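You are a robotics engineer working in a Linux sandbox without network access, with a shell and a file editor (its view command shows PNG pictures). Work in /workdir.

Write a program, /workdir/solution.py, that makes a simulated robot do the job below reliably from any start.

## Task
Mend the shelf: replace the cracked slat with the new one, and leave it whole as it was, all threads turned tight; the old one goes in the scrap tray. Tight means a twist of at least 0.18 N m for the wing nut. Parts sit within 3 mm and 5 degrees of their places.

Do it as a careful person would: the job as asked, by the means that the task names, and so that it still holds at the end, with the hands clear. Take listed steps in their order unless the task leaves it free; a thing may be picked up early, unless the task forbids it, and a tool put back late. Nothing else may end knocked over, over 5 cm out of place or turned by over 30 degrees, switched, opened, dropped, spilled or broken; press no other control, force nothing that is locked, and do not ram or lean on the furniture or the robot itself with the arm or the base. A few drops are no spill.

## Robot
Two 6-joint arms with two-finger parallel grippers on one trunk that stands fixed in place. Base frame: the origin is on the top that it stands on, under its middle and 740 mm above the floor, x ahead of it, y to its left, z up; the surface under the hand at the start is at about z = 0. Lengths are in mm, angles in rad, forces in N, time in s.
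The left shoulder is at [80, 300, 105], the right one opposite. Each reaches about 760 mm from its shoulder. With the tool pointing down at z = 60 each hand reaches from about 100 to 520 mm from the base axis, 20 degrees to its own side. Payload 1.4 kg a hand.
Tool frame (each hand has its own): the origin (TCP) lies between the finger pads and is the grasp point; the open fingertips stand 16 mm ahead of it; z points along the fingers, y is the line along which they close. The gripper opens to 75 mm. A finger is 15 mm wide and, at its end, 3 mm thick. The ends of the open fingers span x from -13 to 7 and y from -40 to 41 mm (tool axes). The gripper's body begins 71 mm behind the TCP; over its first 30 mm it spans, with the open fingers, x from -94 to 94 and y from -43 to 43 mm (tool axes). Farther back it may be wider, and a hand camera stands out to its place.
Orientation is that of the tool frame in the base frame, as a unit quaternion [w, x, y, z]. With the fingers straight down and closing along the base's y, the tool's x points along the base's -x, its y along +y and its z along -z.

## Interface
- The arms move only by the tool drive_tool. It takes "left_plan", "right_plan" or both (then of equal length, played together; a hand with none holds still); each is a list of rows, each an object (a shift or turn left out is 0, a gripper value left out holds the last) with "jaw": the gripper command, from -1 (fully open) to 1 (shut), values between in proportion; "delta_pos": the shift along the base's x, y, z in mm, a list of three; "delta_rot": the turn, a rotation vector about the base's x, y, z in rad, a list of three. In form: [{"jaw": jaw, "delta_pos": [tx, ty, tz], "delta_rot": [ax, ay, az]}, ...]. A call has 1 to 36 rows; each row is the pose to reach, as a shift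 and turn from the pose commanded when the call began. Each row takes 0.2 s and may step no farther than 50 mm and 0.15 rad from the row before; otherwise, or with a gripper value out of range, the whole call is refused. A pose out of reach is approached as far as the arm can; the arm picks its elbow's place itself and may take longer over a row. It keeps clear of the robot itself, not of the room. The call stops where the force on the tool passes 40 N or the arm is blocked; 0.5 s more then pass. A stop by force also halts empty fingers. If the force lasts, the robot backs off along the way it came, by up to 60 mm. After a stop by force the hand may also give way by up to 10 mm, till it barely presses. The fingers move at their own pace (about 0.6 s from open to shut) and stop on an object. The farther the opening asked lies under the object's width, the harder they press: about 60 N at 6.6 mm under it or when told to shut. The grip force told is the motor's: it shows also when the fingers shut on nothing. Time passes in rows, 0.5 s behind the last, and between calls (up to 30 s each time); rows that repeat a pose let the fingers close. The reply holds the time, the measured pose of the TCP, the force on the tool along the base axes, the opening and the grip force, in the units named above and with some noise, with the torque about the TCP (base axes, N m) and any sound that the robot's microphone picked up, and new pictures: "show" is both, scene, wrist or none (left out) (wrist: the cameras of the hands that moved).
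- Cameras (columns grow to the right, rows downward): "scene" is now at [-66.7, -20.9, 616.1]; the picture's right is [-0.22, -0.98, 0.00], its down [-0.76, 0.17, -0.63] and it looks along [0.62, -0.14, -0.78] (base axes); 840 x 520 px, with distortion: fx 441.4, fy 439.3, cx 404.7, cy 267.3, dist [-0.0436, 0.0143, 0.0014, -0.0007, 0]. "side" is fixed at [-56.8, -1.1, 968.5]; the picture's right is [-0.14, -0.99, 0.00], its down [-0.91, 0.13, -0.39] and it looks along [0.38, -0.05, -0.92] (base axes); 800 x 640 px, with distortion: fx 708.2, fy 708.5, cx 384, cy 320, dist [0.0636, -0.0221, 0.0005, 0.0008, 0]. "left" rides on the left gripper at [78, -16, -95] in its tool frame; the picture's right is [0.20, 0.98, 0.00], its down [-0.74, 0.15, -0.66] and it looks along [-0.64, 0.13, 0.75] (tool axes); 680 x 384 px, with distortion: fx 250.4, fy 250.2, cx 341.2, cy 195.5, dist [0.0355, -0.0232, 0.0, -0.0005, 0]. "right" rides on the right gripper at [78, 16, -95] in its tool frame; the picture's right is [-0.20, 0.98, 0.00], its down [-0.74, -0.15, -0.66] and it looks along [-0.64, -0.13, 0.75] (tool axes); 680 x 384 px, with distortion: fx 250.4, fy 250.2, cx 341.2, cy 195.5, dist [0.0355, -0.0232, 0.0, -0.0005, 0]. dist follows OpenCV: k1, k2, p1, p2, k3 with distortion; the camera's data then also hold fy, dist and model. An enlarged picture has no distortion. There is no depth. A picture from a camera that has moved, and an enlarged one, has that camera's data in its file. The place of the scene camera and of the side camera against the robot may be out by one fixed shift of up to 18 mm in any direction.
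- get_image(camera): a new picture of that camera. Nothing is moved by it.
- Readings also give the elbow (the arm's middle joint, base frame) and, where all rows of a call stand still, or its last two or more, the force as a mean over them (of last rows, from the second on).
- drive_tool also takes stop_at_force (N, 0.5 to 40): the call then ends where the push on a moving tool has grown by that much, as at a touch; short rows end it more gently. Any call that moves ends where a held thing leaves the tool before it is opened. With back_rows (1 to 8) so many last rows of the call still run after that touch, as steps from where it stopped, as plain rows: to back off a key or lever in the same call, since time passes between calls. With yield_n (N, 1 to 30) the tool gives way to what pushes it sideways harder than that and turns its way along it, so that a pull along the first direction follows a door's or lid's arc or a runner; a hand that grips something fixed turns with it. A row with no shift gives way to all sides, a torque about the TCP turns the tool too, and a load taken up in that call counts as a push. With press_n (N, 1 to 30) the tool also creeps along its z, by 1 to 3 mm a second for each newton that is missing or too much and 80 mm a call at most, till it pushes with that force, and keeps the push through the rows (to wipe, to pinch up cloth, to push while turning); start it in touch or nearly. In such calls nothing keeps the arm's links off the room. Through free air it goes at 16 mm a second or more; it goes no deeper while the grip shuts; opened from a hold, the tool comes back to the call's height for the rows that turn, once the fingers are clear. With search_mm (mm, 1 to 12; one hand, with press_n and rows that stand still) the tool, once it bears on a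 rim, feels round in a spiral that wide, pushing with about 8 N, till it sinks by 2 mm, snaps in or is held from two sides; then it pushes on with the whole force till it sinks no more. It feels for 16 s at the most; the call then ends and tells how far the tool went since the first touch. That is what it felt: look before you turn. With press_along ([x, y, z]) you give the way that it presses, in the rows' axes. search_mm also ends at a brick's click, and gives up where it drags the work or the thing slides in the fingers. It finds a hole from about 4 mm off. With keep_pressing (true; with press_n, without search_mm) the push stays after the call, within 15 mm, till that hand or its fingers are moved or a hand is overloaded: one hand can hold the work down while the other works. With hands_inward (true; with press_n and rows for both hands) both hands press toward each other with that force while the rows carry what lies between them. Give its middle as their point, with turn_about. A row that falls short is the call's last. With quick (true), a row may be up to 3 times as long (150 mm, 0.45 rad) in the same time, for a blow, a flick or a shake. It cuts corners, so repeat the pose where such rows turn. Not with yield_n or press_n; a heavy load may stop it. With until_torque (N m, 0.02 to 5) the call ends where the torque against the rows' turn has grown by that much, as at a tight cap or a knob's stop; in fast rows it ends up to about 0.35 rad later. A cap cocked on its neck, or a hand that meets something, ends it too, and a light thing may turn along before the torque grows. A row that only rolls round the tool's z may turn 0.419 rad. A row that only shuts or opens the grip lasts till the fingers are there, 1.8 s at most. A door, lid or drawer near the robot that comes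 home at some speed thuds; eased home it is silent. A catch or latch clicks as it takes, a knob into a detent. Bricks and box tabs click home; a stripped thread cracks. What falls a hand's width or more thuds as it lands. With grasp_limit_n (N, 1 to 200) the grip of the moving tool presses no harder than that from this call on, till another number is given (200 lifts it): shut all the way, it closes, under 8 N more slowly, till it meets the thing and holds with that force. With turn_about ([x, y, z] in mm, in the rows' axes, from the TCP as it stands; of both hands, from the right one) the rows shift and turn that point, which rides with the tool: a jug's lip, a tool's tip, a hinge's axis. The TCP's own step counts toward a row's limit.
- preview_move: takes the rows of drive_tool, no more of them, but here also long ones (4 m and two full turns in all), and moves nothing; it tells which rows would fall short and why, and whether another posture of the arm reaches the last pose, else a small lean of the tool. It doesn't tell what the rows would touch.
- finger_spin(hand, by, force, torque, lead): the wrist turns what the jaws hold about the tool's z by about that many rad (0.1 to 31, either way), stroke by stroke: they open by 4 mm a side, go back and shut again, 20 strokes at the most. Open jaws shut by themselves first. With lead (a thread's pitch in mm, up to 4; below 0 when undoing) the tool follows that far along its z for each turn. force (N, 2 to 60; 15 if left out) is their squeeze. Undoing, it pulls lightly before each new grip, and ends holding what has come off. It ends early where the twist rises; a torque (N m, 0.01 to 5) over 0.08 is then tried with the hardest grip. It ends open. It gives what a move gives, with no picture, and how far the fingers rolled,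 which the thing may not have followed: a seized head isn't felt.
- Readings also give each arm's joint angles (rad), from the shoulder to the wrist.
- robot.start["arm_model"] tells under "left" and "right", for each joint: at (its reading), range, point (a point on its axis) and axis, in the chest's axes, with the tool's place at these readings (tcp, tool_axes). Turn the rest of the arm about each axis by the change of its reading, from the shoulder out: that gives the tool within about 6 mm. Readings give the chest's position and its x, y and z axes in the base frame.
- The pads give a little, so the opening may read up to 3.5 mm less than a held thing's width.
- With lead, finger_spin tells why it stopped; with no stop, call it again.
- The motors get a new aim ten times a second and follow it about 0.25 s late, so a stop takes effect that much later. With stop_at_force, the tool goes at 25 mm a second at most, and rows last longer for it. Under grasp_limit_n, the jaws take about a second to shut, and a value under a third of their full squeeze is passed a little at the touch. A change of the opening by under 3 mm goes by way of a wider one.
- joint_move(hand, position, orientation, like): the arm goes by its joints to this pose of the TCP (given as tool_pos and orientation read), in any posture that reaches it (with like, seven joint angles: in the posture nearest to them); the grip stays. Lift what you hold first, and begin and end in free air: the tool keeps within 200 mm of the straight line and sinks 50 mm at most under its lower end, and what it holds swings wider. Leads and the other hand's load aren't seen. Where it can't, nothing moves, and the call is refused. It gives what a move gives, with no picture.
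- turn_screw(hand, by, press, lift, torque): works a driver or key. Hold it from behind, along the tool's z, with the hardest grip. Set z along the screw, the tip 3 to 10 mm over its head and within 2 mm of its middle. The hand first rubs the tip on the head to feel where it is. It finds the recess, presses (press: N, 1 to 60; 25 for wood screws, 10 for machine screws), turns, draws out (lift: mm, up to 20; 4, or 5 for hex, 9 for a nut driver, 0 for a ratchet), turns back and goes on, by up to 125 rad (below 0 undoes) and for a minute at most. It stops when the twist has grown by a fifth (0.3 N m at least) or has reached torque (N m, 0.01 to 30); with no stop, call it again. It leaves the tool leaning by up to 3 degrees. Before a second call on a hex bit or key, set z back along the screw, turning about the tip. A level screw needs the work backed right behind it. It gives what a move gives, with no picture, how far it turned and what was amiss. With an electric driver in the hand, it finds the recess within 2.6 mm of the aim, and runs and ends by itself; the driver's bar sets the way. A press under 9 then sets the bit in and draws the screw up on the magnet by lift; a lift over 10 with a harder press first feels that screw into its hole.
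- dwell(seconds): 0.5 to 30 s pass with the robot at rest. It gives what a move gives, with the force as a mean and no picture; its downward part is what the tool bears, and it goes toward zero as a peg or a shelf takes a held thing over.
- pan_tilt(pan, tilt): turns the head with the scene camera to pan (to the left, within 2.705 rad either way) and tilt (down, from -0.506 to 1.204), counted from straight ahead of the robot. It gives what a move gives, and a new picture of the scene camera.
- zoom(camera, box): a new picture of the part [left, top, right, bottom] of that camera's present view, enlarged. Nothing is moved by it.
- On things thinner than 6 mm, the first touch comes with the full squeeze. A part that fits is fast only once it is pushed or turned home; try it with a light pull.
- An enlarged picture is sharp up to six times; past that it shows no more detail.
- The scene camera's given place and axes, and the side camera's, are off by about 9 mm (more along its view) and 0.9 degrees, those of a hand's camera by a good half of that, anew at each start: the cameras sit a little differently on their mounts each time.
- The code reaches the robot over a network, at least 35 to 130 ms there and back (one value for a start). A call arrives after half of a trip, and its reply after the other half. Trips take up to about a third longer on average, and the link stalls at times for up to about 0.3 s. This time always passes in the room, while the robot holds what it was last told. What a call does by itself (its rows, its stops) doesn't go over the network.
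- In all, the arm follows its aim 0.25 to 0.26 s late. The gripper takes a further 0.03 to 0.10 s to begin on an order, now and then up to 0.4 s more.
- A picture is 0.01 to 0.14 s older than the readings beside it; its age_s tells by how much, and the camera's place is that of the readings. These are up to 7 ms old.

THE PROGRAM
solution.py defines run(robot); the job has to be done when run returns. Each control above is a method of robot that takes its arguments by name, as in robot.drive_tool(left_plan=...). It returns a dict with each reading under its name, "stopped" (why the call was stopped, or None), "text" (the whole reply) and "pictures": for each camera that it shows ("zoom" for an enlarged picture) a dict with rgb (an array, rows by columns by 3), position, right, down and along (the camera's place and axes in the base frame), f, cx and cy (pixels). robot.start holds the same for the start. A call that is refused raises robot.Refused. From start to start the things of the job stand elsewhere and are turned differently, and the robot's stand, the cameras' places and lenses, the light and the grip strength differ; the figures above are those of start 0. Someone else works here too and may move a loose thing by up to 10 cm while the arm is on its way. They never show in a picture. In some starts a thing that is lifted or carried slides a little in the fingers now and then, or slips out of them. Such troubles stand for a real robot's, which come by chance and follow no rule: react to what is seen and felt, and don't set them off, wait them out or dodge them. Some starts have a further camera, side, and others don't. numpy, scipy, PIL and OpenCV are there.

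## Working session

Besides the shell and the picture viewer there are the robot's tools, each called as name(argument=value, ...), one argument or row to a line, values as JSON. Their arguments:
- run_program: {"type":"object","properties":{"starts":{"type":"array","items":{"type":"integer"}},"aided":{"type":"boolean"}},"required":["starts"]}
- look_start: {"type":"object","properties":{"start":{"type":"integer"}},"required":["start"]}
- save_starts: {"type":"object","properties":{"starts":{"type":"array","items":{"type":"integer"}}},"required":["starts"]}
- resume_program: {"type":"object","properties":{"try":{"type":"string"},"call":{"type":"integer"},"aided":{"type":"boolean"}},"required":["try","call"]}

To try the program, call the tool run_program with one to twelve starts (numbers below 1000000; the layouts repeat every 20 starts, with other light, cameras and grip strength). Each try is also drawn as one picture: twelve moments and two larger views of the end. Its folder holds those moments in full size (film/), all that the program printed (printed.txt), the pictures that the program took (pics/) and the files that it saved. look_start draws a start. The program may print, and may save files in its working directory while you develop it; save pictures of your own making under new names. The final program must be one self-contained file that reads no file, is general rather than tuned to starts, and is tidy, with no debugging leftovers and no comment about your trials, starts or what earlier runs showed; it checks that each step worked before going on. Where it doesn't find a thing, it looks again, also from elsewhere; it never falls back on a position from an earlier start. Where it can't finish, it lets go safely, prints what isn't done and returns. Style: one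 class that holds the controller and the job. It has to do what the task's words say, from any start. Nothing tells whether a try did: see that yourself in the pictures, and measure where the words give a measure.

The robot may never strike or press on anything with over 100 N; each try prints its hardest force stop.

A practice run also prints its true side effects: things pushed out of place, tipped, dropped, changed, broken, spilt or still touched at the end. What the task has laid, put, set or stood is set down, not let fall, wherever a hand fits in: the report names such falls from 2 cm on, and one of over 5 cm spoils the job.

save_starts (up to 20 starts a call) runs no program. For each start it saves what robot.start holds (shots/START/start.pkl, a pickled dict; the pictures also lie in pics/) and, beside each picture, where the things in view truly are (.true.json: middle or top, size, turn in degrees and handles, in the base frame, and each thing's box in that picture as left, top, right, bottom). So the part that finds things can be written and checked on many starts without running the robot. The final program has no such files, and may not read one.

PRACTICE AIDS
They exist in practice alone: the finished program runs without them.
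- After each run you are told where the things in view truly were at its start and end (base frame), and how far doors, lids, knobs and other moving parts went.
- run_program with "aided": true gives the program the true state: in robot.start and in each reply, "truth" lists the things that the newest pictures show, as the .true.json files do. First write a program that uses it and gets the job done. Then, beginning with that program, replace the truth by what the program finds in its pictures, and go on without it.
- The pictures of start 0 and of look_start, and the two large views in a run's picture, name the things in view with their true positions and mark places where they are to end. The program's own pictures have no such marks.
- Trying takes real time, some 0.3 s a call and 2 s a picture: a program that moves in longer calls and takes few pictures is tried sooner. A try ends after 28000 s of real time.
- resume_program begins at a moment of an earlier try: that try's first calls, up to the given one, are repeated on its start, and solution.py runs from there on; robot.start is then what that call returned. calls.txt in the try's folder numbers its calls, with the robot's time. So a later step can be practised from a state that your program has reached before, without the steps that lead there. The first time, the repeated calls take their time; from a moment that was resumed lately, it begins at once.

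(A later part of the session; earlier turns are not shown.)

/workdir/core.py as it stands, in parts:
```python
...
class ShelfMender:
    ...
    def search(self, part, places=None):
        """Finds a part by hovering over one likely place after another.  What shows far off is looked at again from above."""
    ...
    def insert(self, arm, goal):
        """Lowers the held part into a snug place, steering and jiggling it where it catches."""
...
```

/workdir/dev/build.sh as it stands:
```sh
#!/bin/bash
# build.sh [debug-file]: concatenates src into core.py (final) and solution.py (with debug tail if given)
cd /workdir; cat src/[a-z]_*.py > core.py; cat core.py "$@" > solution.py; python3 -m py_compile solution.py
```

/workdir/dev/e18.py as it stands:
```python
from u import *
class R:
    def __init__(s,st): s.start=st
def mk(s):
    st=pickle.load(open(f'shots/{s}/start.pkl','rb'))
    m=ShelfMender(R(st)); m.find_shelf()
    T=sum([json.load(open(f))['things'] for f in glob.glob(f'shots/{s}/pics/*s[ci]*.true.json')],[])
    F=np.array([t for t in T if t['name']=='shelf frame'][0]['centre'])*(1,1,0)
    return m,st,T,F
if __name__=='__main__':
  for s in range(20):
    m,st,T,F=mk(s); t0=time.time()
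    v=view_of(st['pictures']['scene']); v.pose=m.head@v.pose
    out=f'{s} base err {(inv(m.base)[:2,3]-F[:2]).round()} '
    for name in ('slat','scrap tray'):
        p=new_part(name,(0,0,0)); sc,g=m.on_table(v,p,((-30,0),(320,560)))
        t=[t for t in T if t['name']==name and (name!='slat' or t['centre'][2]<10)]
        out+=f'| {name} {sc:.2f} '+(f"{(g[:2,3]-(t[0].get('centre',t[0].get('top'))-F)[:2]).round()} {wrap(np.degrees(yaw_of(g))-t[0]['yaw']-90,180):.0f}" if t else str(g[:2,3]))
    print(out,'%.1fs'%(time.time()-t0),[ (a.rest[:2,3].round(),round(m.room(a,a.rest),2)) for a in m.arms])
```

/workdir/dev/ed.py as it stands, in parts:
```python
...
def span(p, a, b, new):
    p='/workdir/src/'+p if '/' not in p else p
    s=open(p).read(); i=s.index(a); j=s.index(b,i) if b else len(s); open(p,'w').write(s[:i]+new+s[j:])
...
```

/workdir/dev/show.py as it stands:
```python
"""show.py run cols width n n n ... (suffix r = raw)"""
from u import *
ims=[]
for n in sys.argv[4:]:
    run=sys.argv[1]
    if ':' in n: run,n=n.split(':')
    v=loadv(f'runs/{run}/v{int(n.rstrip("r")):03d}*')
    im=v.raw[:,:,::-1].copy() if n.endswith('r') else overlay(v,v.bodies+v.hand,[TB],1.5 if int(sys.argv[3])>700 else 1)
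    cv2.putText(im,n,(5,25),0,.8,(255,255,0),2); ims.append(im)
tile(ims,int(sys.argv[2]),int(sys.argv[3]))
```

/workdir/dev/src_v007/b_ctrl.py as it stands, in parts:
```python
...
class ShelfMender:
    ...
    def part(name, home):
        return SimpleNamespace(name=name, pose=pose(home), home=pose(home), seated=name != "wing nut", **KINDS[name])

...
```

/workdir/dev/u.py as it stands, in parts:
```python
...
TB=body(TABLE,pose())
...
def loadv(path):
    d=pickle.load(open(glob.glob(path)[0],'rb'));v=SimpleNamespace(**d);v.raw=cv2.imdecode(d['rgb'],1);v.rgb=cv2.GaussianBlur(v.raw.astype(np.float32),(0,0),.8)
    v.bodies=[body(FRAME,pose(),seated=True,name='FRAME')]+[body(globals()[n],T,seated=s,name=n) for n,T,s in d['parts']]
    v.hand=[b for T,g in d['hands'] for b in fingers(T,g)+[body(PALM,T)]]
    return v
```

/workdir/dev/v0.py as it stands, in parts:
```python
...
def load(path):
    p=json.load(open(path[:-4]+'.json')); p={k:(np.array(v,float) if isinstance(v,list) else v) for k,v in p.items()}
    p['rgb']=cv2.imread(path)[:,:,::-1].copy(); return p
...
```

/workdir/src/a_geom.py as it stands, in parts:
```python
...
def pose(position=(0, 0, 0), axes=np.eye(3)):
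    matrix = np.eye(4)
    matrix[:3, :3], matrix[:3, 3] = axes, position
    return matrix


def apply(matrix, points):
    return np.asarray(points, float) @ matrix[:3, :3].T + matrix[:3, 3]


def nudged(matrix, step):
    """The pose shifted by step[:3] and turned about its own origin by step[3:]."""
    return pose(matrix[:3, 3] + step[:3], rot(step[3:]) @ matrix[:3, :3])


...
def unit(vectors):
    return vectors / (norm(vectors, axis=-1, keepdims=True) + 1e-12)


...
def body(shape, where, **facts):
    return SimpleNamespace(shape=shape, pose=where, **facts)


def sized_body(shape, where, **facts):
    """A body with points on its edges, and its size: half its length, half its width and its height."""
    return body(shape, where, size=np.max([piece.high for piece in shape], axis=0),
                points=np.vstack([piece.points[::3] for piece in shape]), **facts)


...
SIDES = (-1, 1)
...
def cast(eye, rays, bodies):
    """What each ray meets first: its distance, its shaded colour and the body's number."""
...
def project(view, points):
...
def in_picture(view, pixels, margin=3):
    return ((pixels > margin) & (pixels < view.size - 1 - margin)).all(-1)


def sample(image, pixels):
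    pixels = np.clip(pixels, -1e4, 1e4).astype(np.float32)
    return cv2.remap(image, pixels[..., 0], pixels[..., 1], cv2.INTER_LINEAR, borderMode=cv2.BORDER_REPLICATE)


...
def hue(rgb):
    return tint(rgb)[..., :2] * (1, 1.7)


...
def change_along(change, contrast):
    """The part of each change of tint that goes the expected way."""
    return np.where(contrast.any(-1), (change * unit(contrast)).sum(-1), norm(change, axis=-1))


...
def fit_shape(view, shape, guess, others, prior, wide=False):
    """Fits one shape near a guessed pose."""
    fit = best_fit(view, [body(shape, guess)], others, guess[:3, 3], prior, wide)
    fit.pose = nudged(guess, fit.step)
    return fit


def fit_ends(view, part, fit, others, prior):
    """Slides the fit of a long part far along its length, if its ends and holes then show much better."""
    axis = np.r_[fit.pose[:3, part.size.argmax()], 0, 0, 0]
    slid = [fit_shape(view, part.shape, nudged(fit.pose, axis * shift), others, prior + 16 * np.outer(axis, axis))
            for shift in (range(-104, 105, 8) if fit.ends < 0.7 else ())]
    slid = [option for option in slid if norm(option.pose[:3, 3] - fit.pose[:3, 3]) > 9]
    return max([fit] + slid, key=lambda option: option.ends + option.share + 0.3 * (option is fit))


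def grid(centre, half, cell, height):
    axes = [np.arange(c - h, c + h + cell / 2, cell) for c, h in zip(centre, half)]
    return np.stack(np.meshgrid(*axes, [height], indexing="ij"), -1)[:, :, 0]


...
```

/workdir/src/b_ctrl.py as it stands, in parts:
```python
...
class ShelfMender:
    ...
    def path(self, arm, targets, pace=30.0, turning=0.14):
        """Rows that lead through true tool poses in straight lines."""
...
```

```bash
cd /workdir; sed -n 437,500p runs/012_start36/log.txt | cut -c1-200; sed -n 1,25p runs/012_start36/log.txt | cut -c1-200
```

```text
449 1070s == checkpoint 11
449 1070s  > seat slat
449 1070s == checkpoint 12
449 1070s  > seat slat
449 1070s   > pick slat
452 1084s     look v135 r x1.0 True 0.57/203 [ 1.4  2.5  0.9  0.1  0.  -0. ]
452 1084s     fit v135 slat True 0.91/72 0.88/70 0.86/68 [54.7 -253.7 -2.7 y3.8 t0.4] true [  46. -254.    0.] y184 t0
453 1088s    < reach None [ 1.1  1.1 -0.1 -0.2 -0.   0.1]
454 1091s    < ease None [-0.9  0.5  1.   0.1  0.2 -0.2] gap 59.2 F [-0.8 -0.2  0.6] Tz 0.02
455 1091s     look v136 r x1.0 False 0.34/158 0.39/149 [-0.2 -0.5 -0.3 -0.   0.   0. ]
455 1091s     fit v136 slat True 0.80/81 0.78/78 0.77/79 [124.5 -249.0 -2.8 y3.6 t0.4] true [  46. -254.    0.] y184 t0
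456 1096s    < reach None [-0.7  0.2  0.9  0.2 -0.1 -0.1]
457 1098s    < grasp None [124.5 -249.0 -2.8 y3.6 t0.4] true [  45. -254.    0.] y184 t0 gap 43.2 F [-3.1 -0.2  0.4] Tz 0.01
458 1101s     < ease None [-1.1 -0.5 -3.1 -0.1  0.6  0.1][123.2 -249.3 8.0 y3.8 t0.9] true [  45. -255.   10.] y184 t1 gap 43.2 F [-4.6 -0.1 -2.2] Tz 0.01
459 1101s      look v137 r x1.0 True 0.64/103 [ 0.7  0.1  0.5  0.   0.  -0.1]
459 1101s    < lifts True [124.0 -249.1 8.5 y3.7 t0.9] true [  45. -255.   10.] y184 t1 gap 43.2 F [-4.6 -0.1 -2.2] Tz 0.01
459 1101s   > place right
461 1104s      look v138 r x1.0 True 0.82/122 [-0.2  0.4  0.   0.1 -0.   0. ]
461 1104s      fit v138 slat True 0.71/82 0.70/59 0.70/60 [123.4 -249.5 83.3 y4.2 t1.7] true [  44. -255.   85.] y184 t1
461 1104s    < hoist None [123.4 -249.5 83.3 y4.2 t1.7] true [  44. -255.   85.] y184 t1 gap 43.2 F [-6.9  0.7 -3.6] Tz -0.07
463 1111s      look v139 r x1.0 True 0.81/435 [-0.1 -0.6 -0.  -0.  -0.2  0. ]
463 1111s      fit v139 slat True 0.79/55 0.78/56 0.76/52 [-0.6 -34.0 78.8 y0.1 t0.8] true [-81. -34.  78.] y180 t1
463 1111s    < carry None [-0.6 -34.0 78.8 y0.1 t0.8] true [-81. -34.  78.] y180 t1 gap 43.2 F [1.8 1.5 0.2] Tz 0.00
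464 1115s    < reach None [-0.9  0.5 -0.   0.1 -0.2  0.3]
465 1115s     look v140 r x1.0 True 0.71/487 [ 0.  -0.2  0.  -0.1 -0.  -0. ]
465 1115s     fit v140 slat True 0.81/54 0.79/27 0.77/52 [-4.8 -32.7 42.2 y0.2 t28.2] true [ 1. 33. 20.] y0 t0
468 1125s    < reach None [ 0.2 -1.1  1.6 -0.1 -0.2 -0.1]
469 1128s    < ease None [ 0.9 -0.3  0.9 -0.1 -0.1  0. ][0.9 -33.3 29.5 y0.0 t0.1] true [  1. -99.  20.] y0 t0 gap 43.0 F [ 0.2 -0.2  1.9] Tz 0.00
470 1130s    < ease None [ 1.1  0.4  2.1 -0.  -0.4  0.1][1.2 -32.6 22.6 y0.1 t0.4] true [ 1. 33. 20.] y0 t0 gap 43.0 F [-0.8 -1.3  3.6] Tz -0.02
471 1132s    < ease None [ 1.8 -0.3  2.7 -0.1 -0.2 -0. ][1.8 -33.4 17.7 y-0.0 t0.3] true [  1. -99.  20.] y0 t0 gap 43.1 F [-1.2 -1.5  2.5] Tz 0.03
474 1137s     look v141 r x1.0 True 0.50/428 [ 0.1  0.3 -0.2  0.   0.1  0.1]
474 1137s     fit v141 slat False 0.19/15 0.06/7 [1.8 -33.4 17.7 y-0.0 t0.3] true [  1. -99.  20.] y0 t0
474 1137s   !! SETBACK in place the slat does not lie as it was laid
474 1137s   > empty_hand
476 1142s   > search slat
478 1149s     look v142 r x1.0 True 0.63/390 [-0.7 -0.3  0.1  0.1  0.1 -0. ]
478 1149s     on_table 0.90 [-82.8 -16.6 0.0 y-12.0 t0.0]
478 1149s     choose v142 slat True 0.68/56 0.68/55 0.66/53 guess [-82.8 -16.6 0.0 y-12.0 t0.0] [-81.5 -16.2 -0.0 y-9.9 t0.0] true [-80. -33.   0.] y179 t14
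480 1155s     look v143 r x1.0 True 0.63/416 [-0.4 -0.   0.4  0.  -0.1  0. ]
480 1155s     on_table 0.91 [-81.5 -24.2 0.0 y-6.0 t0.0]
480 1155s     choose v143 slat True 0.69/49 0.65/47 0.64/46 guess [-81.5 -24.2 0.0 y-6.0 t0.0] [-81.7 -21.2 -0.0 y-7.2 t0.0] true [-80. -33.   0.] y179 t14
480 1155s   > pick slat
482 1164s     look v144 r x1.0 True 0.67/554 [ 0.3  0.5 -0.3 -0.1 -0.1 -0.1]
482 1164s     fit v144 slat False 0.43/36 0.26/16 0.23/14 [-81.7 -21.2 -0.0 y-7.2 t0.0] true [-80. -33.   0.] y179 t14
482 1164s   !! SETBACK in pick the slat is not where it was
482 1164s   > empty_hand
484 1169s   > search slat
486 1176s     look v145 r x1.0 True 0.65/450 [-0.6 -0.7  0.1  0.1  0.2  0.1]
486 1176s     on_table 0.92 [-81.7 -25.2 0.0 y-7.2 t0.0]
486 1176s     choose v145 slat True 0.68/46 guess [-81.7 -25.2 0.0 y-7.2 t0.0] [-81.5 -20.6 0.0 y-7.6 t0.0] true [-80. -33.   0.] y179 t14
486 1176s   > pick slat
488 1185s     look v146 r x1.0 True 0.68/546 [ 0.4  0.6 -0.3  0.  -0.2 -0. ]
488 1185s     fit v146 slat False 0.52/33 0.24/15 0.22/10 [-81.5 -20.6 0.0 y-7.6 t0.0] true [-80. -33.   0.] y179 t14
488 1185s   !! SETBACK in pick the slat is not where it was
488 1185s   > empty_hand
490 1191s   > search slat
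492 1197s     look v147 r x1.0 True 0.65/452 [-0.2 -0.7  0.4 -0.1  0.   0. ]
492 1197s     on_table 0.92 [-81.5 -24.6 0.0 y-7.6 t0.0]
492 1197s     choose v147 slat True 0.68/48 guess [-81.5 -24.6 0.0 y-7.6 t0.0] [-81.5 -20.7 0.0 y-7.6 t0.0] true [-80. -33.   0.] y179 t14
492 1197s   > pick slat
494 1206s     look v148 r x1.0 True 0.67/538 [ 0.1  0.5 -0.2  0.  -0.  -0. ]
494 1206s     fit v148 slat False 0.48/35 0.25/16 0.24/15 [-81.5 -20.7 0.0 y-7.6 t0.0] true [-80. -33.   0.] y179 t14
494 1206s   !! SETBACK in pick the slat is not where it was
494 1206s   > empty_hand
0 0s == checkpoint 1
0 0s  > survey
2 11s   > prepare right
3 11s     cal v1 True 0.81/187 [ 76.3  21.3 -99.8]
5 17s     look v2 r x1.0 True 0.73/632 [12.2 18.2 -1.6 -0.  -0.6  6.3]
7 23s     look v3 r x1.0 True 0.53/431 [-1.4  1.1  0.2  0.3 -0.1  0. ]
9 30s     look v4 r x1.0 True 0.67/621 [-0.2  0.2  0.2 -0.2  0.2 -0.1]
9 30s   > search scrap tray
11 39s     on_table 0.26 [-82.0 308.0 0.0 y-90.0 t0.0]
12 39s     on_table 0.15 [58.0 -208.0 0.0 y6.0 t0.0]
13 39s     on_table 0.97 [-6.0 376.0 0.0 y0.0 t0.0]
13 39s    > prepare left
14 39s      cal v5 True 0.75/159 [ 85.6 -16.1 -92.8]
16 53s      look v6 l x1.0 True 0.69/602 [10.5 14.  -1.2  1.  -1.8  0.7]
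18 60s      look v7 l x1.0 True 0.67/499 [-2.2 -1.6 -0.4  0.3 -0.  -0. ]
20 68s      look v8 l x1.0 True 0.66/637 [ 0.6  0.5  0.5  0.3  0.1 -0. ]
22 75s     look v9 l x1.0 False 0.00/0 0.00/0 [-0.  -0.1 -0.2 -0.1 -0.   0. ]
22 75s     on_table 0.98 [2.0 380.0 0.0 y0.0 t0.0]
22 75s   > search slat
24 82s     on_table 0.18 [-118.0 -516.0 0.0 y-42.0 t0.0]
25 82s     on_table 0.95 [46.0 -256.0 0.0 y6.0 t0.0]
27 93s     look v10 r x1.0 False 0.53/36 [ 0.2 -0.1 -0.1  0.  -0.   0.1]
27 93s     on_table 0.95 [54.0 -252.0 0.0 y6.0 t0.0]
27 93s     choose v10 slat True 1.00/62 1.00/62 0.97/61 guess [54.0 -252.0 0.0 y6.0 t0.0] [54.8 -254.0 -2.3 y4.7 t0.4] true [  46. -254.    0.] y184 t0
27 93s == checkpoint 2
```

```bash
cd /workdir; python3 dev/show.py 012_start36 2 700 135 136 138 139 142 144
```

```text
(no output)
```

View /workdir/dev/t.png

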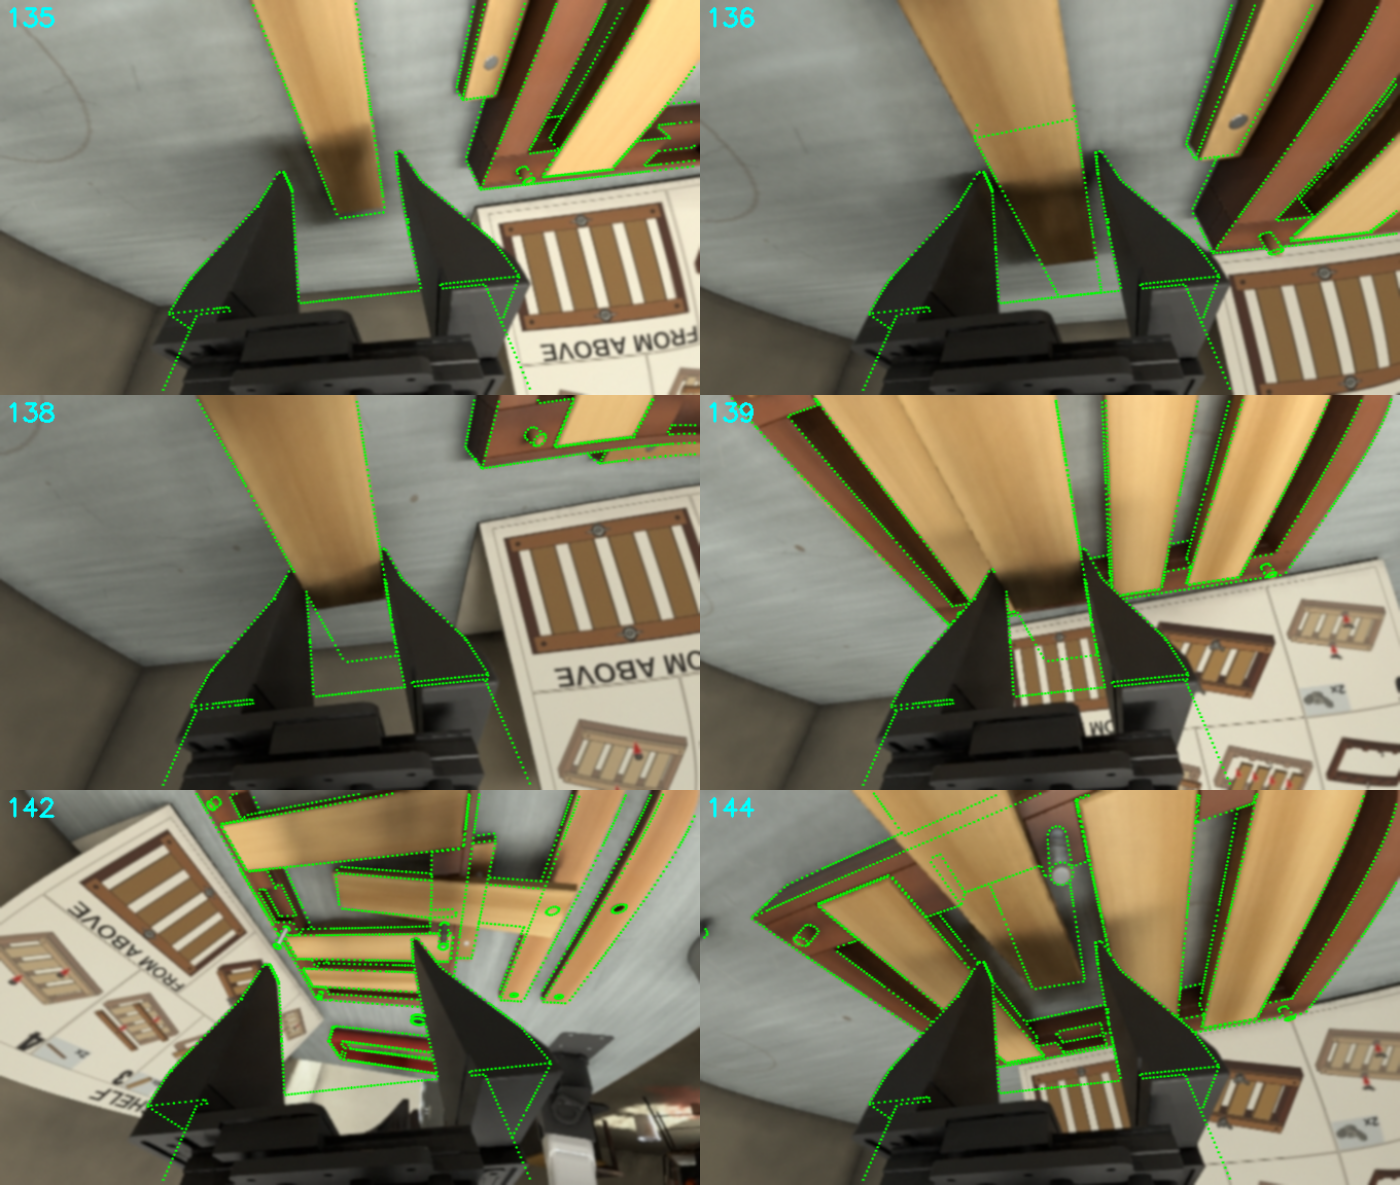

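```bash
cd /workdir; cat runs/012_start29/printed.txt; grep -n "checkpoint\|SETBACK" runs/012_start29/log.txt | tail -22
```

```text
Looking again: the wing nut does not show on its stud.
Looking again: the wing nut does not show on its stud.
Looking again: the wing nut does not show on its stud.
Looking again: the wing nut does not show on its stud.
Looking again: the wing nut does not show on its stud.
Looking again: the wing nut does not show on its stud.
Looking again: the wing nut does not show on its stud.
Looking again: the wing nut does not show on its stud.
Starting again: a wing nut does not turn as it should.
The shelf is mended.
1:0 0s == checkpoint 1
25:27 94s == checkpoint 2
87:97 324s == checkpoint 3
101:111 349s == checkpoint 4
231:261 691s == checkpoint 5
245:274 714s == checkpoint 6
270:298 765s == checkpoint 7
296:324 816s == checkpoint 8
323:346 868s == checkpoint 9
348:366 920s == checkpoint 10
389:401 1009s == checkpoint 11
391:401 1009s == checkpoint 12
420:423 1061s == checkpoint 13
422:423 1061s == checkpoint 14
424:423 1061s == checkpoint 15
459:451 1128s == checkpoint 16
492:477 1184s == checkpoint 17
529:513 1257s == checkpoint 18
567:549 1323s == checkpoint 19
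782:794 1902s   !! SETBACK in tighten a wing nut does not turn as it should
1111:1176 2749s == checkpoint 20
```

```bash
cd /workdir; cat dev/e32.py; cat dev/u.py; cat dev/shares.py; cat dev/ed.py; cat dev/show.py
```

```text
"""offline: spot functions on saved views"""
from e18 import *
def state(run,n,s):
    m,st,T,F=mk(s); v=loadv(f'runs/{run}/v{n:03d}*'); m.base=v.base
    names=dict(SLAT='slat',OLD_SLAT='slat',BATTEN='batten',COLLAR='collar',NUT='wing nut',TRAY='scrap tray')
    m.parts+=[new_part(names[b.name],(0,-33,20) if b.name=='SLAT' else (0,0,0)) for b in v.bodies[11:]]
    for p,b in zip(m.parts,v.bodies[1:]): p.pose,p.seated,p.shape=b.pose,b.seated,b.shape
    for a,(Tt,g),r in zip(m.arms,v.hands,v.readings): a.T,a.g,a.r=Tt,g,r
    m.tool=lambda a:a.T; m.opening=lambda a:a.g; m.reading=lambda a:a.r
    return m,v
if __name__=='__main__':
  for run,s,full,z,k,pl in (('011_start0',0,199,205,6,(-241.5,-28.5,16)),('011_start9',9,86,92,9,(94.4,0,70))):
    m,v=state(run,full,s); vz=loadv(f'runs/{run}/v{z:03d}*'); m.hand_picture=lambda *a:vz; p=m.parts[k]; t=time.time()
    print(m.spot_small(m.arms[0],v,p,pose(pl)),p.name,p.pose[:3,3],np.degrees(tilt_of(p.pose)),time.time()-t)
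  for run,s,n,k in (('011_start1',1,146,1),('011_start1',1,145,1),('011_start6',6,158,10),('011_start11',11,146,4),('011_start0',0,138,11),('011_start14',14,174,11)):
    m,v=state(run,n,s); p=m.parts[k]; t=time.time(); print(p.pose[:3,3],end=' ')
    print(m.spot_long(v,p,p.pose),p.name,p.pose[:3,3],np.degrees(tilt_of(p.pose)),time.time()-t)
import sys,pickle,time,json,glob,os
sys.path.insert(0,'/workdir')
from core import *
np.set_printoptions(suppress=True,precision=2,linewidth=170)
def toolpose(r,h):
    q=r[h+'_orientation'];return pose(r[h+'_tool_pos'],Rotation.from_quat([*q[1:],q[0]]).as_matrix())
def fingers(T,gap): return [body(FINGERS[s],T@pose((0,s*gap/2,0))) for s in SIDES]
def shelf():
    B=[body(FRAME,pose())]+[body(OLD_SLAT if y==-33 else SLAT,pose((0,y,20))) for y in SLAT_YS]
    for s in SIDES: B+=[body(BATTEN,pose((s*94,0,32))),body(COLLAR,pose((s*94,0,46))),body(NUT,pose((s*94,0,54)))]
    return B
TB=body(TABLE,pose())
def overlay(v,subj,others,sc=1,spacing=4,gamma=1):
    im=cv2.resize((255*(v.rgb[:,:,::-1]/255)**gamma).astype(np.uint8),None,fx=sc,fy=sc,interpolation=cv2.INTER_CUBIC)
    P,_,_=visible_edges(v,subj,others,spacing)
    for u in (project(v,P)+.5)*sc-.5: cv2.circle(im,(int(round(u[0]*16)),int(round(u[1]*16))),10,(0,255,0),-1,cv2.LINE_AA,4)
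    return im
def tile(ims,cols,w,out='/workdir/dev/t.png'):
    ims=[cv2.resize(i,(w,int(i.shape[0]*w/i.shape[1])),interpolation=cv2.INTER_AREA) for i in ims]
    H=max(i.shape[0] for i in ims);ims=[np.pad(i,((0,H-i.shape[0]),(0,0),(0,0))) for i in ims]
    while len(ims)%cols: ims.append(ims[0]*0)
    cv2.imwrite(out,np.vstack([np.hstack(ims[i:i+cols]) for i in range(0,len(ims),cols)]))
def loadpic(path):
    p=json.load(open(path[:-4]+'.json')); p={k:(np.array(v,float) if isinstance(v,list) else v) for k,v in p.items()}
    p['rgb']=cv2.imread(path)[:,:,::-1].copy(); return p
def loadv(path):
    d=pickle.load(open(glob.glob(path)[0],'rb'));v=SimpleNamespace(**d);v.raw=cv2.imdecode(d['rgb'],1);v.rgb=cv2.GaussianBlur(v.raw.astype(np.float32),(0,0),.8)
    v.bodies=[body(FRAME,pose(),seated=True,name='FRAME')]+[body(globals()[n],T,seated=s,name=n) for n,T,s in d['parts']]
    v.hand=[b for T,g in d['hands'] for b in fingers(T,g)+[body(PALM,T)]]
    return v
import re,sys,glob,numpy as np,collections
D=collections.defaultdict(list)
for pat in sys.argv[1:]:
  for log in sorted(glob.glob(f'runs/{pat}*/log.txt')):
    if '011_start9' in log: continue
    for l in open(log):
        m=re.search(r'(fit|nut) v(\d+) (.*?) ?(True|False) ((?:[\d.]+/\d+ )+)\[(\S+) (\S+) (\S+) y(\S+) t(\S+)\] true \[(.*)\]',l)
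        if not m: continue
        sh=max(float(x.split('/')[0]) for x in m[5].split())
        t=np.array(m[11].split(),float); e=np.array([m[6],m[7],m[8]],float)-t
        D[m[1]+' '+m[3]+(' table' if t[2]<3 else '')].append((sh,m[4],np.linalg.norm(e[:2]),log[5:-8],m[2]))
for k,v in sorted(D.items()):
    good=sorted(x for x in v if x[2]<8)
    print(k,len(v),np.percentile([x[0] for x in good],[1,5,25,50]).round(2),'low:',[(x[0],x[1][0],x[3],x[4]) for x in good[:3]],'far:',[(x[0],x[1][0],int(x[2])) for x in v if x[2]>=8][:12])
def sub(p, a, b):
    p='/workdir/src/'+p if '/' not in p else p
    s=open(p).read(); assert s.count(a)==1,(p,a,s.count(a)); open(p,'w').write(s.replace(a,b))
def span(p, a, b, new):
    p='/workdir/src/'+p if '/' not in p else p
    s=open(p).read(); i=s.index(a); j=s.index(b,i) if b else len(s); open(p,'w').write(s[:i]+new+s[j:])
A,B,C,D,E,F='a_geom.py b_ctrl.py c_look.py d_handle.py e_nut.py f_job.py'.split()
"""show.py run cols width n n n ... (suffix r = raw)"""
from u import *
ims=[]
for n in sys.argv[4:]:
    run=sys.argv[1]
    if ':' in n: run,n=n.split(':')
    v=loadv(f'runs/{run}/v{int(n.rstrip("r")):03d}*')
    im=v.raw[:,:,::-1].copy() if n.endswith('r') else overlay(v,v.bodies+v.hand,[TB],1.5 if int(sys.argv[3])>700 else 1)
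    cv2.putText(im,n,(5,25),0,.8,(255,255,0),2); ims.append(im)
tile(ims,int(sys.argv[2]),int(sys.argv[3]))
```

```bash
cd /workdir; grep -n "nut v.*False" runs/012_start29/log.txt | cut -c1-150; sed -n 715,790p runs/012_start29/log.txt | grep -v "look v.*True" | cut -c1-170
```

```text
725:726 1733s     nut v230 False 0.56/55 0.53/56 0.45/44 [94.9 0.1 56.1 y150.7 t0.2] true [94.  0. 55.] y151 t0
753:759 1809s     nut v240 False 0.56/60 0.55/57 0.45/45 [94.0 1.5 54.1 y150.9 t0.7] true [94.  1. 54.] y151 t0
757:764 1822s     nut v242 False 0.62/58 0.59/57 0.46/44 [94.0 0.6 54.6 y149.9 t0.1] true [94.  1. 54.] y151 t0
761:769 1836s     nut v244 False 0.65/60 0.59/57 0.48/49 [93.9 0.7 54.6 y149.9 t0.1] true [94.  1. 54.] y151 t0
765:774 1849s     nut v246 False 0.56/56 0.54/52 0.48/46 [93.9 0.5 54.7 y150.0 t0.1] true [94.  1. 54.] y151 t0
771:781 1867s     nut v249 False 0.60/63 0.48/49 0.41/48 [94.7 0.1 54.9 y150.8 t0.2] true [94.  1. 54.] y151 t0
777:788 1885s     nut v252 False 0.63/62 0.61/59 0.45/46 [94.6 0.0 54.8 y150.3 t0.1] true [94.  1. 54.] y151 t0
781:793 1898s     nut v254 False 0.60/65 0.44/41 0.43/51 [93.8 0.7 54.7 y149.7 t0.1] true [94.  1. 54.] y151 t0
714 1706s     nut v227 True 0.97/112 [94.7 -0.2 54.5 y-29.4 t0.2] true [94.  0. 56.] y-29 t0
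715 1708s    < grasp None [94.7 -0.2 54.5 y-29.4 t0.2] true [94.  0. 56.] y-29 t0 gap 14.9 F [ 2.   2.1 -0.3] Tz -0.03
716 1711s    < twist None -112 [94.4 -1.4 53.9 y-142.0 t0.6] true [94.  0. 55.] y218 t0 gap 14.9 F [-9.  -8.2 -0.2] Tz 0.13
719 1718s     nut v228 True 0.90/120 [94.2 0.8 55.7 y-141.9 t0.1] true [94.  0. 55.] y218 t0
720 1719s    < grasp None [94.2 0.8 55.7 y-141.9 t0.1] true [94.  0. 55.] y218 t0 gap 40.0 F [3.  2.2 0.1] Tz -0.05
721 1722s    < twist None -67 [93.8 0.5 55.2 y150.8 t0.4] true [94.  0. 55.] y151 t0 gap 40.0 F [-6.3 -4.7 -0.2] Tz 0.06
724 1729s     nut v229 True 0.85/98 [94.9 0.1 56.1 y150.7 t0.2] true [94.  0. 55.] y151 t0
726 1733s     nut v230 False 0.56/55 0.53/56 0.45/44 [94.9 0.1 56.1 y150.7 t0.2] true [94.  0. 55.] y151 t0
729 1741s     nut v231 True 0.97/99 [93.8 0.6 56.0 y150.3 t0.1] true [94.  0. 55.] y151 t0
731 1746s     nut v232 True 0.38/42 0.96/103 [94.6 -1.3 54.6 y150.9 t0.1] true [94.  0. 55.] y151 t0
733 1750s     nut v233 True 0.94/94 [94.7 -0.3 53.9 y150.6 t0.2] true [94.  0. 55.] y151 t0
735 1753s     nut v234 True 0.99/106 [94.7 -0.2 53.9 y151.1 t0.2] true [94.  0. 55.] y151 t0
736 1755s    < grasp None [94.7 -0.2 53.9 y151.1 t0.2] true [94.  0. 55.] y151 t0 gap 14.7 F [ 2.8 -0.5  1.8] Tz -0.02
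737 1759s    < twist None -112 [94.8 -1.3 53.5 y38.2 t0.4] true [94.  0. 55.] y38 t0 gap 14.7 F [-9.8 -7.3 -0.6] Tz 0.06
740 1765s     nut v235 True 0.93/125 [94.2 0.7 55.1 y38.3 t0.0] true [94.  0. 55.] y38 t0
742 1769s     nut v236 True 0.90/118 [94.1 0.7 55.3 y37.8 t0.1] true [94.  0. 55.] y38 t0
743 1770s    < grasp None [94.1 0.7 55.3 y37.8 t0.1] true [94.  0. 55.] y38 t0 gap 40.0 F [0.1 1.  0. ] Tz -0.05
744 1773s    < twist None -68 [94.3 -0.3 54.5 y-29.9 t0.5] true [94.  0. 54.] y-30 t0 gap 40.0 F [-7.3 -6.1 -1.4] Tz 0.09
747 1780s     nut v237 True 0.93/99 [94.5 0.1 55.2 y-29.4 t0.1] true [94.  0. 54.] y-30 t0
748 1782s    < grasp None [94.5 0.1 55.2 y-29.4 t0.1] true [94.  0. 54.] y-30 t0 gap 14.6 F [-0.6  0.4 -0.2] Tz -0.01
749 1786s    < twist None -112 [92.6 1.9 54.6 y-142.1 t1.0] true [94.  0. 54.] y218 t0 gap 14.6 F [-9.6 -6.8  0.2] Tz 0.07
752 1793s     nut v238 True 0.89/118 [93.9 0.8 54.6 y-141.7 t0.1] true [94.  0. 54.] y218 t0
754 1796s     nut v239 True 0.92/119 [94.0 0.7 54.7 y-141.7 t0.1] true [94.  0. 54.] y218 t0
755 1797s    < grasp None [94.0 0.7 54.7 y-141.7 t0.1] true [94.  0. 54.] y218 t0 gap 39.9 F [-1.6 -0.6 -0.2] Tz 0.01
756 1802s    < twist None -67 [94.0 1.5 54.1 y150.9 t0.7] true [94.  1. 54.] y151 t0 gap 39.9 F [-6.5 -5.6  0.6] Tz 0.07
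759 1809s     nut v240 False 0.56/60 0.55/57 0.45/45 [94.0 1.5 54.1 y150.9 t0.7] true [94.  1. 54.] y151 t0
762 1817s     nut v241 True 0.96/98 [94.0 0.6 54.6 y149.9 t0.1] true [94.  1. 54.] y151 t0
764 1822s     nut v242 False 0.62/58 0.59/57 0.46/44 [94.0 0.6 54.6 y149.9 t0.1] true [94.  1. 54.] y151 t0
767 1831s     nut v243 True 0.95/98 [93.9 0.7 54.6 y149.9 t0.1] true [94.  1. 54.] y151 t0
769 1836s     nut v244 False 0.65/60 0.59/57 0.48/49 [93.9 0.7 54.6 y149.9 t0.1] true [94.  1. 54.] y151 t0
772 1845s     nut v245 True 0.95/98 [93.9 0.5 54.7 y150.0 t0.1] true [94.  1. 54.] y151 t0
774 1849s     nut v246 False 0.56/56 0.54/52 0.48/46 [93.9 0.5 54.7 y150.0 t0.1] true [94.  1. 54.] y151 t0
777 1858s     nut v247 True 0.96/98 [93.9 0.6 54.7 y149.9 t0.1] true [94.  1. 54.] y151 t0
779 1863s     nut v248 True 0.84/92 [94.7 0.1 54.9 y150.8 t0.2] true [94.  1. 54.] y151 t0
781 1867s     nut v249 False 0.60/63 0.48/49 0.41/48 [94.7 0.1 54.9 y150.8 t0.2] true [94.  1. 54.] y151 t0
784 1876s     nut v250 True 0.97/99 [93.8 0.7 54.7 y149.9 t0.1] true [94.  1. 54.] y151 t0
786 1881s     nut v251 True 0.81/88 [94.6 0.0 54.8 y150.3 t0.1] true [94.  1. 54.] y151 t0
788 1885s     nut v252 False 0.63/62 0.61/59 0.45/46 [94.6 0.0 54.8 y150.3 t0.1] true [94.  1. 54.] y151 t0
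791 1894s     nut v253 True 0.96/98 [93.8 0.7 54.7 y149.7 t0.1] true [94.  1. 54.] y151 t0
793 1898s     nut v254 False 0.60/65 0.44/41 0.43/51 [93.8 0.7 54.7 y149.7 t0.1] true [94.  1. 54.] y151 t0
794 1902s   !! SETBACK in tighten a wing nut does not turn as it should
794 1902s   > empty_hand
796 1907s   > search wing nut
799 1911s     choose v256 wing nut True 0.96/130 0.96/130 0.96/130 guess [94.0 0.0 54.7 y-141.7 t0.0] [94.5 0.9 54.3 y-30.0 t0.7] true [94.  1. 54.] y151 t0
799 1911s   > unscrew wing nut
801 1920s     nut v257 True 0.98/100 [93.9 0.7 54.7 y-30.1 t0.1] true [94.  1. 54.] y151 t0
```

```bash
cd /workdir; grep -n "look v\(229\|230\|233\|234\|240\|242\|248\|249\) " runs/012_start29/log.txt; python3 dev/show.py 012_start29 2 700 230 230r 240 240r 234 249
```

```text
722:724 1729s     look v229 r x2.2 True 0.38/292 0.56/284 [ 0.6  1.4 -0.  -0.2 -0.   0.1]
724:726 1733s     look v230 r x2.2 True 0.35/276 0.58/291 [ 0.6 -2.2 -1.8  0.4  0.3  0.1]
730:733 1750s     look v233 r x2.2 True 0.59/272 [ 0.1  0.   0.3  0.1  0.  -0. ]
732:735 1753s     look v234 r x2.2 True 0.58/268 [ 0.6 -0.7 -0.2  0.  -0.  -0.1]
752:759 1809s     look v240 r x2.2 True 0.37/264 0.57/307 [ 0.8 -2.1 -1.6  0.4  0.3  0.1]
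756:764 1822s     look v242 r x2.2 True 0.39/287 0.56/298 [ 2.3 -2.2 -1.8  0.2  0.2  0. ]
768:779 1863s     look v248 r x2.2 True 0.46/305 0.56/291 [ 1.4  0.2 -0.7 -0.2 -0.  -0.1]
770:781 1867s     look v249 r x2.2 True 0.37/261 0.59/295 [ 0.3 -2.  -1.5  0.4  0.3  0.1]
```

View /workdir/dev/t.png

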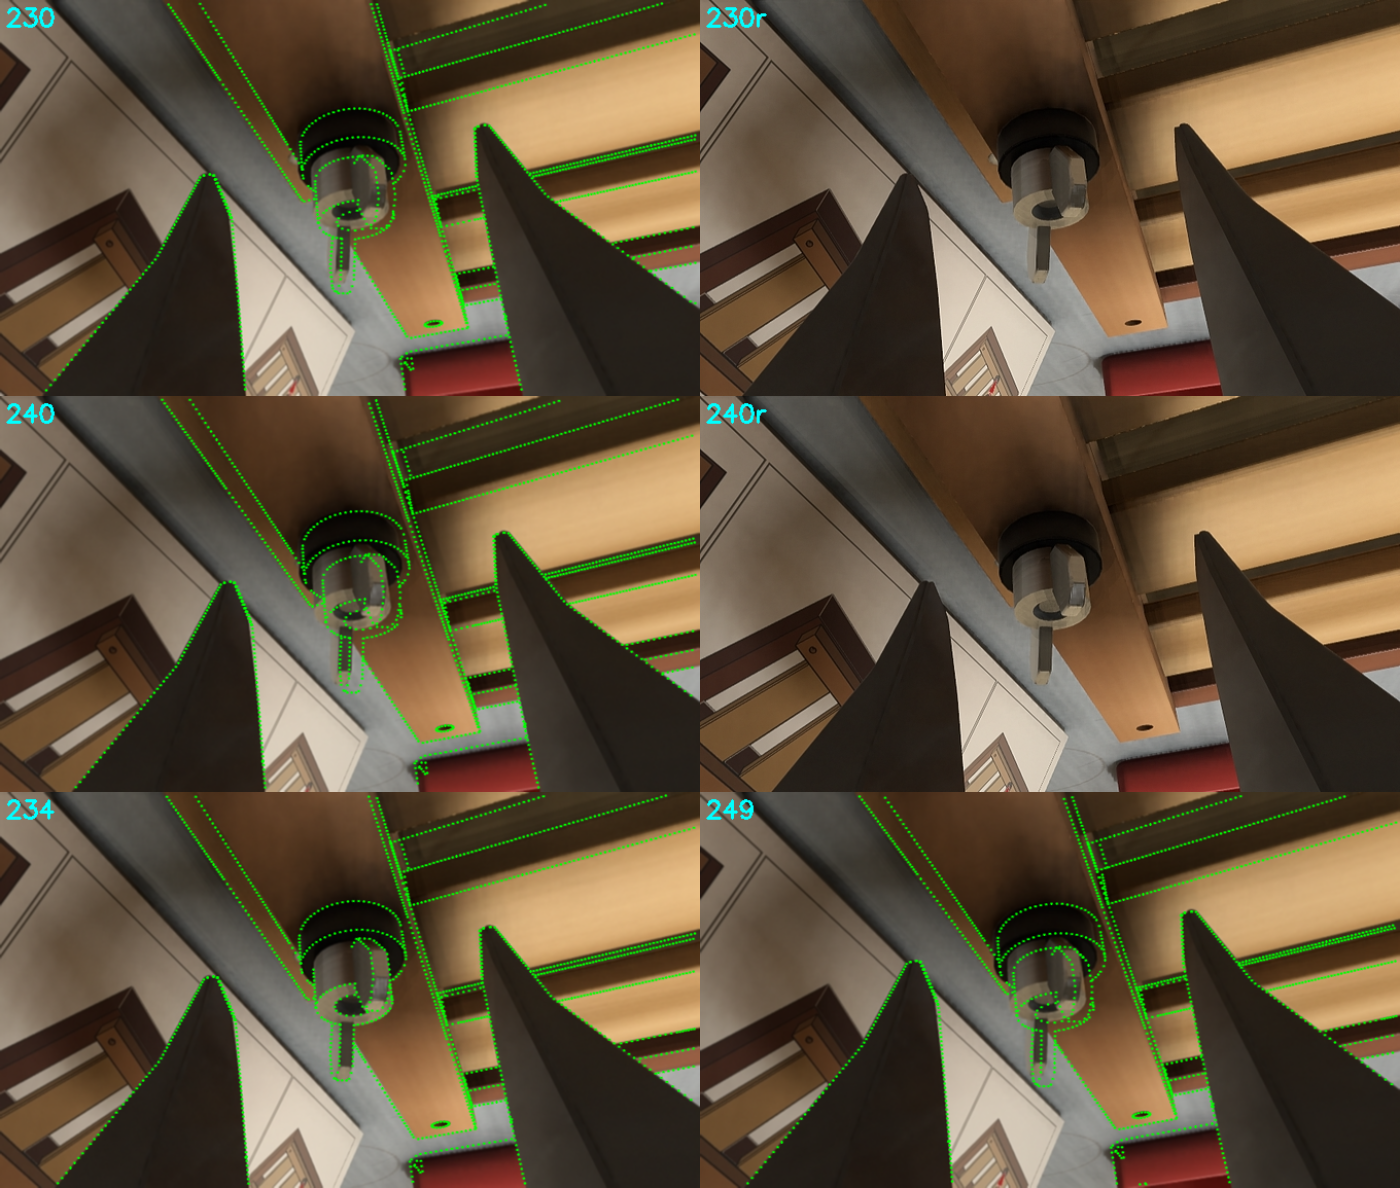

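```bash
cd /workdir; cat > dev/e40.py <<'EOF'
from u import *
for run in sys.argv[1:]:
    last=None; out=[]
    for f in sorted(glob.glob(f'runs/{run}/v*.pkl')):
        d=pickle.load(open(f,'rb'))
        for t in d['truth'] or []:
            if 'tray' in t['name'] and 'centre' in t:
                c=tuple(np.round(np.array(t['centre'])-d['F0'])[:2].astype(int).tolist())+(t.get('yaw'),)
                if c!=last: out.append(f'{lastn if last else ""}|{f[-7:-4]}:{c}')
                last=c; lastn=f[-7:-4]
    print(run,*out)
EOF
python3 dev/e40.py $(ls runs | grep ^012); sed -n '/checkpoint 10/,/checkpoint 11/p' runs/012_start20/log.txt | cut -c1-190 | tail -24
```

```text
012_start20 |001:(5, 380, -90.0) 097|098:(10, 386, -90.0)
012_start21 |001:(5, 380, -90.0) 141|142:(6, 375, -90.0)
012_start22 |001:(5, 380, -90.0) 108|109:(5, 378, -90.0)
012_start23 |001:(5, 380, -90.0)
012_start24 |001:(5, 380, -90.0)
012_start26 |001:(5, 380, -90.0)
012_start28 |001:(5, 380, -90.0)
012_start29 |001:(5, 380, -90.0) 116|117:(6, 384, -90.0)
012_start31 |001:(5, 380, -90.0)
012_start32 |001:(5, 380, -90.0)
012_start36 |001:(5, 380, -90.0)
012_start39 |001:(5, 380, -90.0)
304 865s      look v95 l x1.0 True 0.76/87 [ 0.2  0.6 -0.3  0.1  0.1  0.1]
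304 865s      fit v95 cracked slat True 0.87/88 [4.2 387.9 82.3 y-0.3 t0.6] true [  5. 386.  82.] y0 t0
304 865s    < carry None [4.2 387.9 82.3 y-0.3 t0.6] true [  5. 386.  82.] y0 t0 gap 43.0 F [ 0.5  0.  -0.3] Tz -0.01
305 865s     look v96 l x1.0 True 0.76/84 [-0.   0.1  0.   0.  -0.  -0. ]
305 865s     on_table 0.65 [10.0 384.0 0.0 y0.0 t0.0]
307 869s      look v97 l x1.0 True 0.77/83 [-0.2 -0.  -0.1  0.   0.  -0. ]
307 869s      fit v97 cracked slat True 0.89/91 [7.8 388.1 83.6 y0.0 t0.6] true [  9. 386.  82.] y0 t1
307 869s    < carry None [7.8 388.1 83.6 y0.0 t0.6] true [  9. 386.  82.] y0 t1 gap 43.0 F [-0.7 -0.4 -0.4] Tz 0.04
308 873s    < reach None [-0.4  0.3  0.5 -0.1 -0.  -0. ]
309 875s    < ease None [ 0.  -0.3 -0.   0.1  0.1 -0.1][6.0 387.7 42.4 y-0.1 t0.2] true [  8. 386.  43.] y0 t0 gap 43.0 F [1.5 1.4 1.1] Tz -0.01
310 878s    < ease None [ 0.5 -0.2  0.4  0.1 -0.2 -0.1][6.5 387.8 35.9 y-0.1 t0.2] true [  8. 386.  36.] y0 t1 gap 43.0 F [ 2.  -0.1  1. ] Tz 0.01
311 880s    < ease None [ 0.1  0.3  0.1  0.1 -0.  -0.1][6.1 388.3 28.6 y-0.1 t0.1] true [  8. 386.  29.] y0 t0 gap 43.0 F [ 0.7 -0.2 -1.1] Tz 0.01
312 883s    < ease None [ 0.2  0.2  0.6 -0.1 -0.   0.2][6.2 388.2 22.0 y0.2 t0.1] true [  8. 386.  22.] y0 t1 gap 43.0 F [1.1 0.2 0.1] Tz -0.03
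313 885s    < ease None [-1.  -0.   0.1  0.  -0.  -0. ][5.0 388.0 14.5 y-0.0 t0.0] true [  7. 386.  15.] y0 t1 gap 43.0 F [ 0.2 -0.8 -0.2] Tz 0.06
314 888s    < ease None [ 0.7 -0.3  0.4  0.1 -0.2  0. ][6.7 387.8 7.9 y0.0 t0.2] true [  9. 386.   8.] y0 t1 gap 43.0 F [-0.2 -0.7 -0.1] Tz 0.02
315 890s    < ease None [ 1.1 -0.5  3.4  0.1 -0.2  0. ][7.2 387.6 3.9 y0.0 t0.2] true [  9. 386.   4.] y0 t1 gap 43.0 F [-0.8 -0.2  2.9] Tz -0.02
316 892s    < ease None [ 2.  -0.2  9.3  0.2 -0.6  0. ][8.2 387.9 2.8 y0.0 t0.7] true [ 10. 386.   4.] y0 t0 gap 43.0 F [-1.1 -0.5  8.3] Tz 0.05
319 897s     look v98 l x1.0 False 0.88/26 [-0.  -0.1  0.1 -0.   0.  -0. ]
319 897s     fit v98 cracked slat True 0.79/97 0.95/89 [14.1 390.9 4.4 y-0.3 t0.4] true [ 15. 390.   4.] y0 t0
319 897s   > search scrap tray
321 905s     look v99 l x1.0 False 0.00/0 0.00/0 [-0.  -0.1  0.  -0.   0.  -0. ]
321 905s     on_table 0.90 [10.0 388.0 0.0 y0.0 t0.0]
321 905s  > fish_out
321 905s == checkpoint 11
```

```bash
cd /workdir; cat > /tmp/p1.py <<'EOF'
import sys; sys.path.insert(0,'dev')
from ed import *
span(A,'def fit_ends(','def grid(','''def ends_agree(view, part, where, others):
    """Whether the colour changes as it should across each end of a long part that is in the view."""
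    half, eye = part.size.max(), view.pose[:3, 3]
    along = np.outer(np.outer(SIDES, (half - 14, half + 16)), np.eye(3)[part.size.argmax()])
    points = apply(where, along + (0, 0, part.size[2]) + 7 * np.eye(3)[1 - part.size.argmax()])
    pixels = project(view, points).reshape(2, 2, 2)
    colours = sample(view.rgb, pixels), cast(eye, unit(points - eye), [body(part.shape, where)] + others)[1].reshape(2, 2, 3)
    seen, expected = (np.diff(hue(pair), axis=1)[in_picture(view, pixels).all(1), 0] for pair in colours)
    return ((norm(expected, axis=1) < 0.5) | (change_along(seen, expected) > 0.25)).all()


def fit_ends(view, part, fit, others, prior):
    """Slides the fit of a long part along its length if its ends are not where it has them, and show well elsewhere."""
    if ends_agree(view, part, fit.pose, others):
        return fit
    axis = np.r_[fit.pose[:3, part.size.argmax()], 0, 0, 0]
    slid = [fit_shape(view, part.shape, nudged(fit.pose, axis * shift), others, prior + 16 * np.outer(axis, axis))
            for shift in range(-104, 105, 8)]
    slid = [option for option in slid if ends_agree(view, part, option.pose, others)]
    return max([fit] + slid, key=lambda option: option.ends + option.share + 0.2 * (option is fit))


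''')
EOF
python3 /tmp/p1.py; dev/build.sh dev/dbg.py
cat > dev/e41.py <<'EOF'
"""ends_agree on logged views of long parts lying on the table"""
from u import *
import re,collections
R=[]
for log in sorted(glob.glob('runs/01[012]_*/log.txt')):
    for l in open(log):
        m=re.search(r'(fit|choose) v(\d+) (slat|batten|cracked slat) True .*\[(\S+) (\S+) (\S+) y(\S+) t(\S+)\] true \[(.*)\]',l)
        if not m: continue
        t=np.array(m[9].split(),float); e=np.array([m[4],m[5],m[6]],float)-t
        if t[2]>3 or norm(e[:2])>12: continue
        v=loadv(log[:-7]+'v%03d.pkl'%int(m[2]))
        if not isinstance(v.tag,int): continue
        b=v.bodies[1+v.tag]; p=sized_body(b.shape,b.pose); others=[o for o in v.bodies if o is not b]+v.hand+[TB]
        ax=np.r_[b.pose[:3,p.size.argmax()],0,0,0]; ax*=np.sign(ax[:3]@v.pose[:3,2])
        r=[ends_agree(v,p,nudged(b.pose,ax*s),others) for s in (0,-100,-70,-40,-25,25,40,70,100)]
        R.append((m[1]+' '+m[3],r))
        if not r[0]: print('false alarm',log,m[2],m[3],e)
for k in sorted({k for k,_ in R}):
    a=np.array([r for kk,r in R if kk==k]); print(k,len(a),a.mean(0))
EOF
time python3 dev/e41.py
```

```text
false alarm runs/011_start6/log.txt 149 slat [6.1 4.5 1.2]
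choose cracked slat 1 [1. 1. 1. 1. 1. 1. 1. 1. 1.]
choose slat 32 [1. 0. 0. 0. 0. 0. 0. 0. 0.]
fit batten 122 [1.   0.   0.01 0.   0.   0.11 0.15 0.22 0.05]
fit cracked slat 9 [1. 1. 1. 1. 1. 1. 1. 1. 1.]
fit slat 58 [0.98 0.   0.   0.   0.02 0.02 0.02 0.   0.  ]
real	0m9.736s
user	0m8.818s
sys	0m0.205s
```

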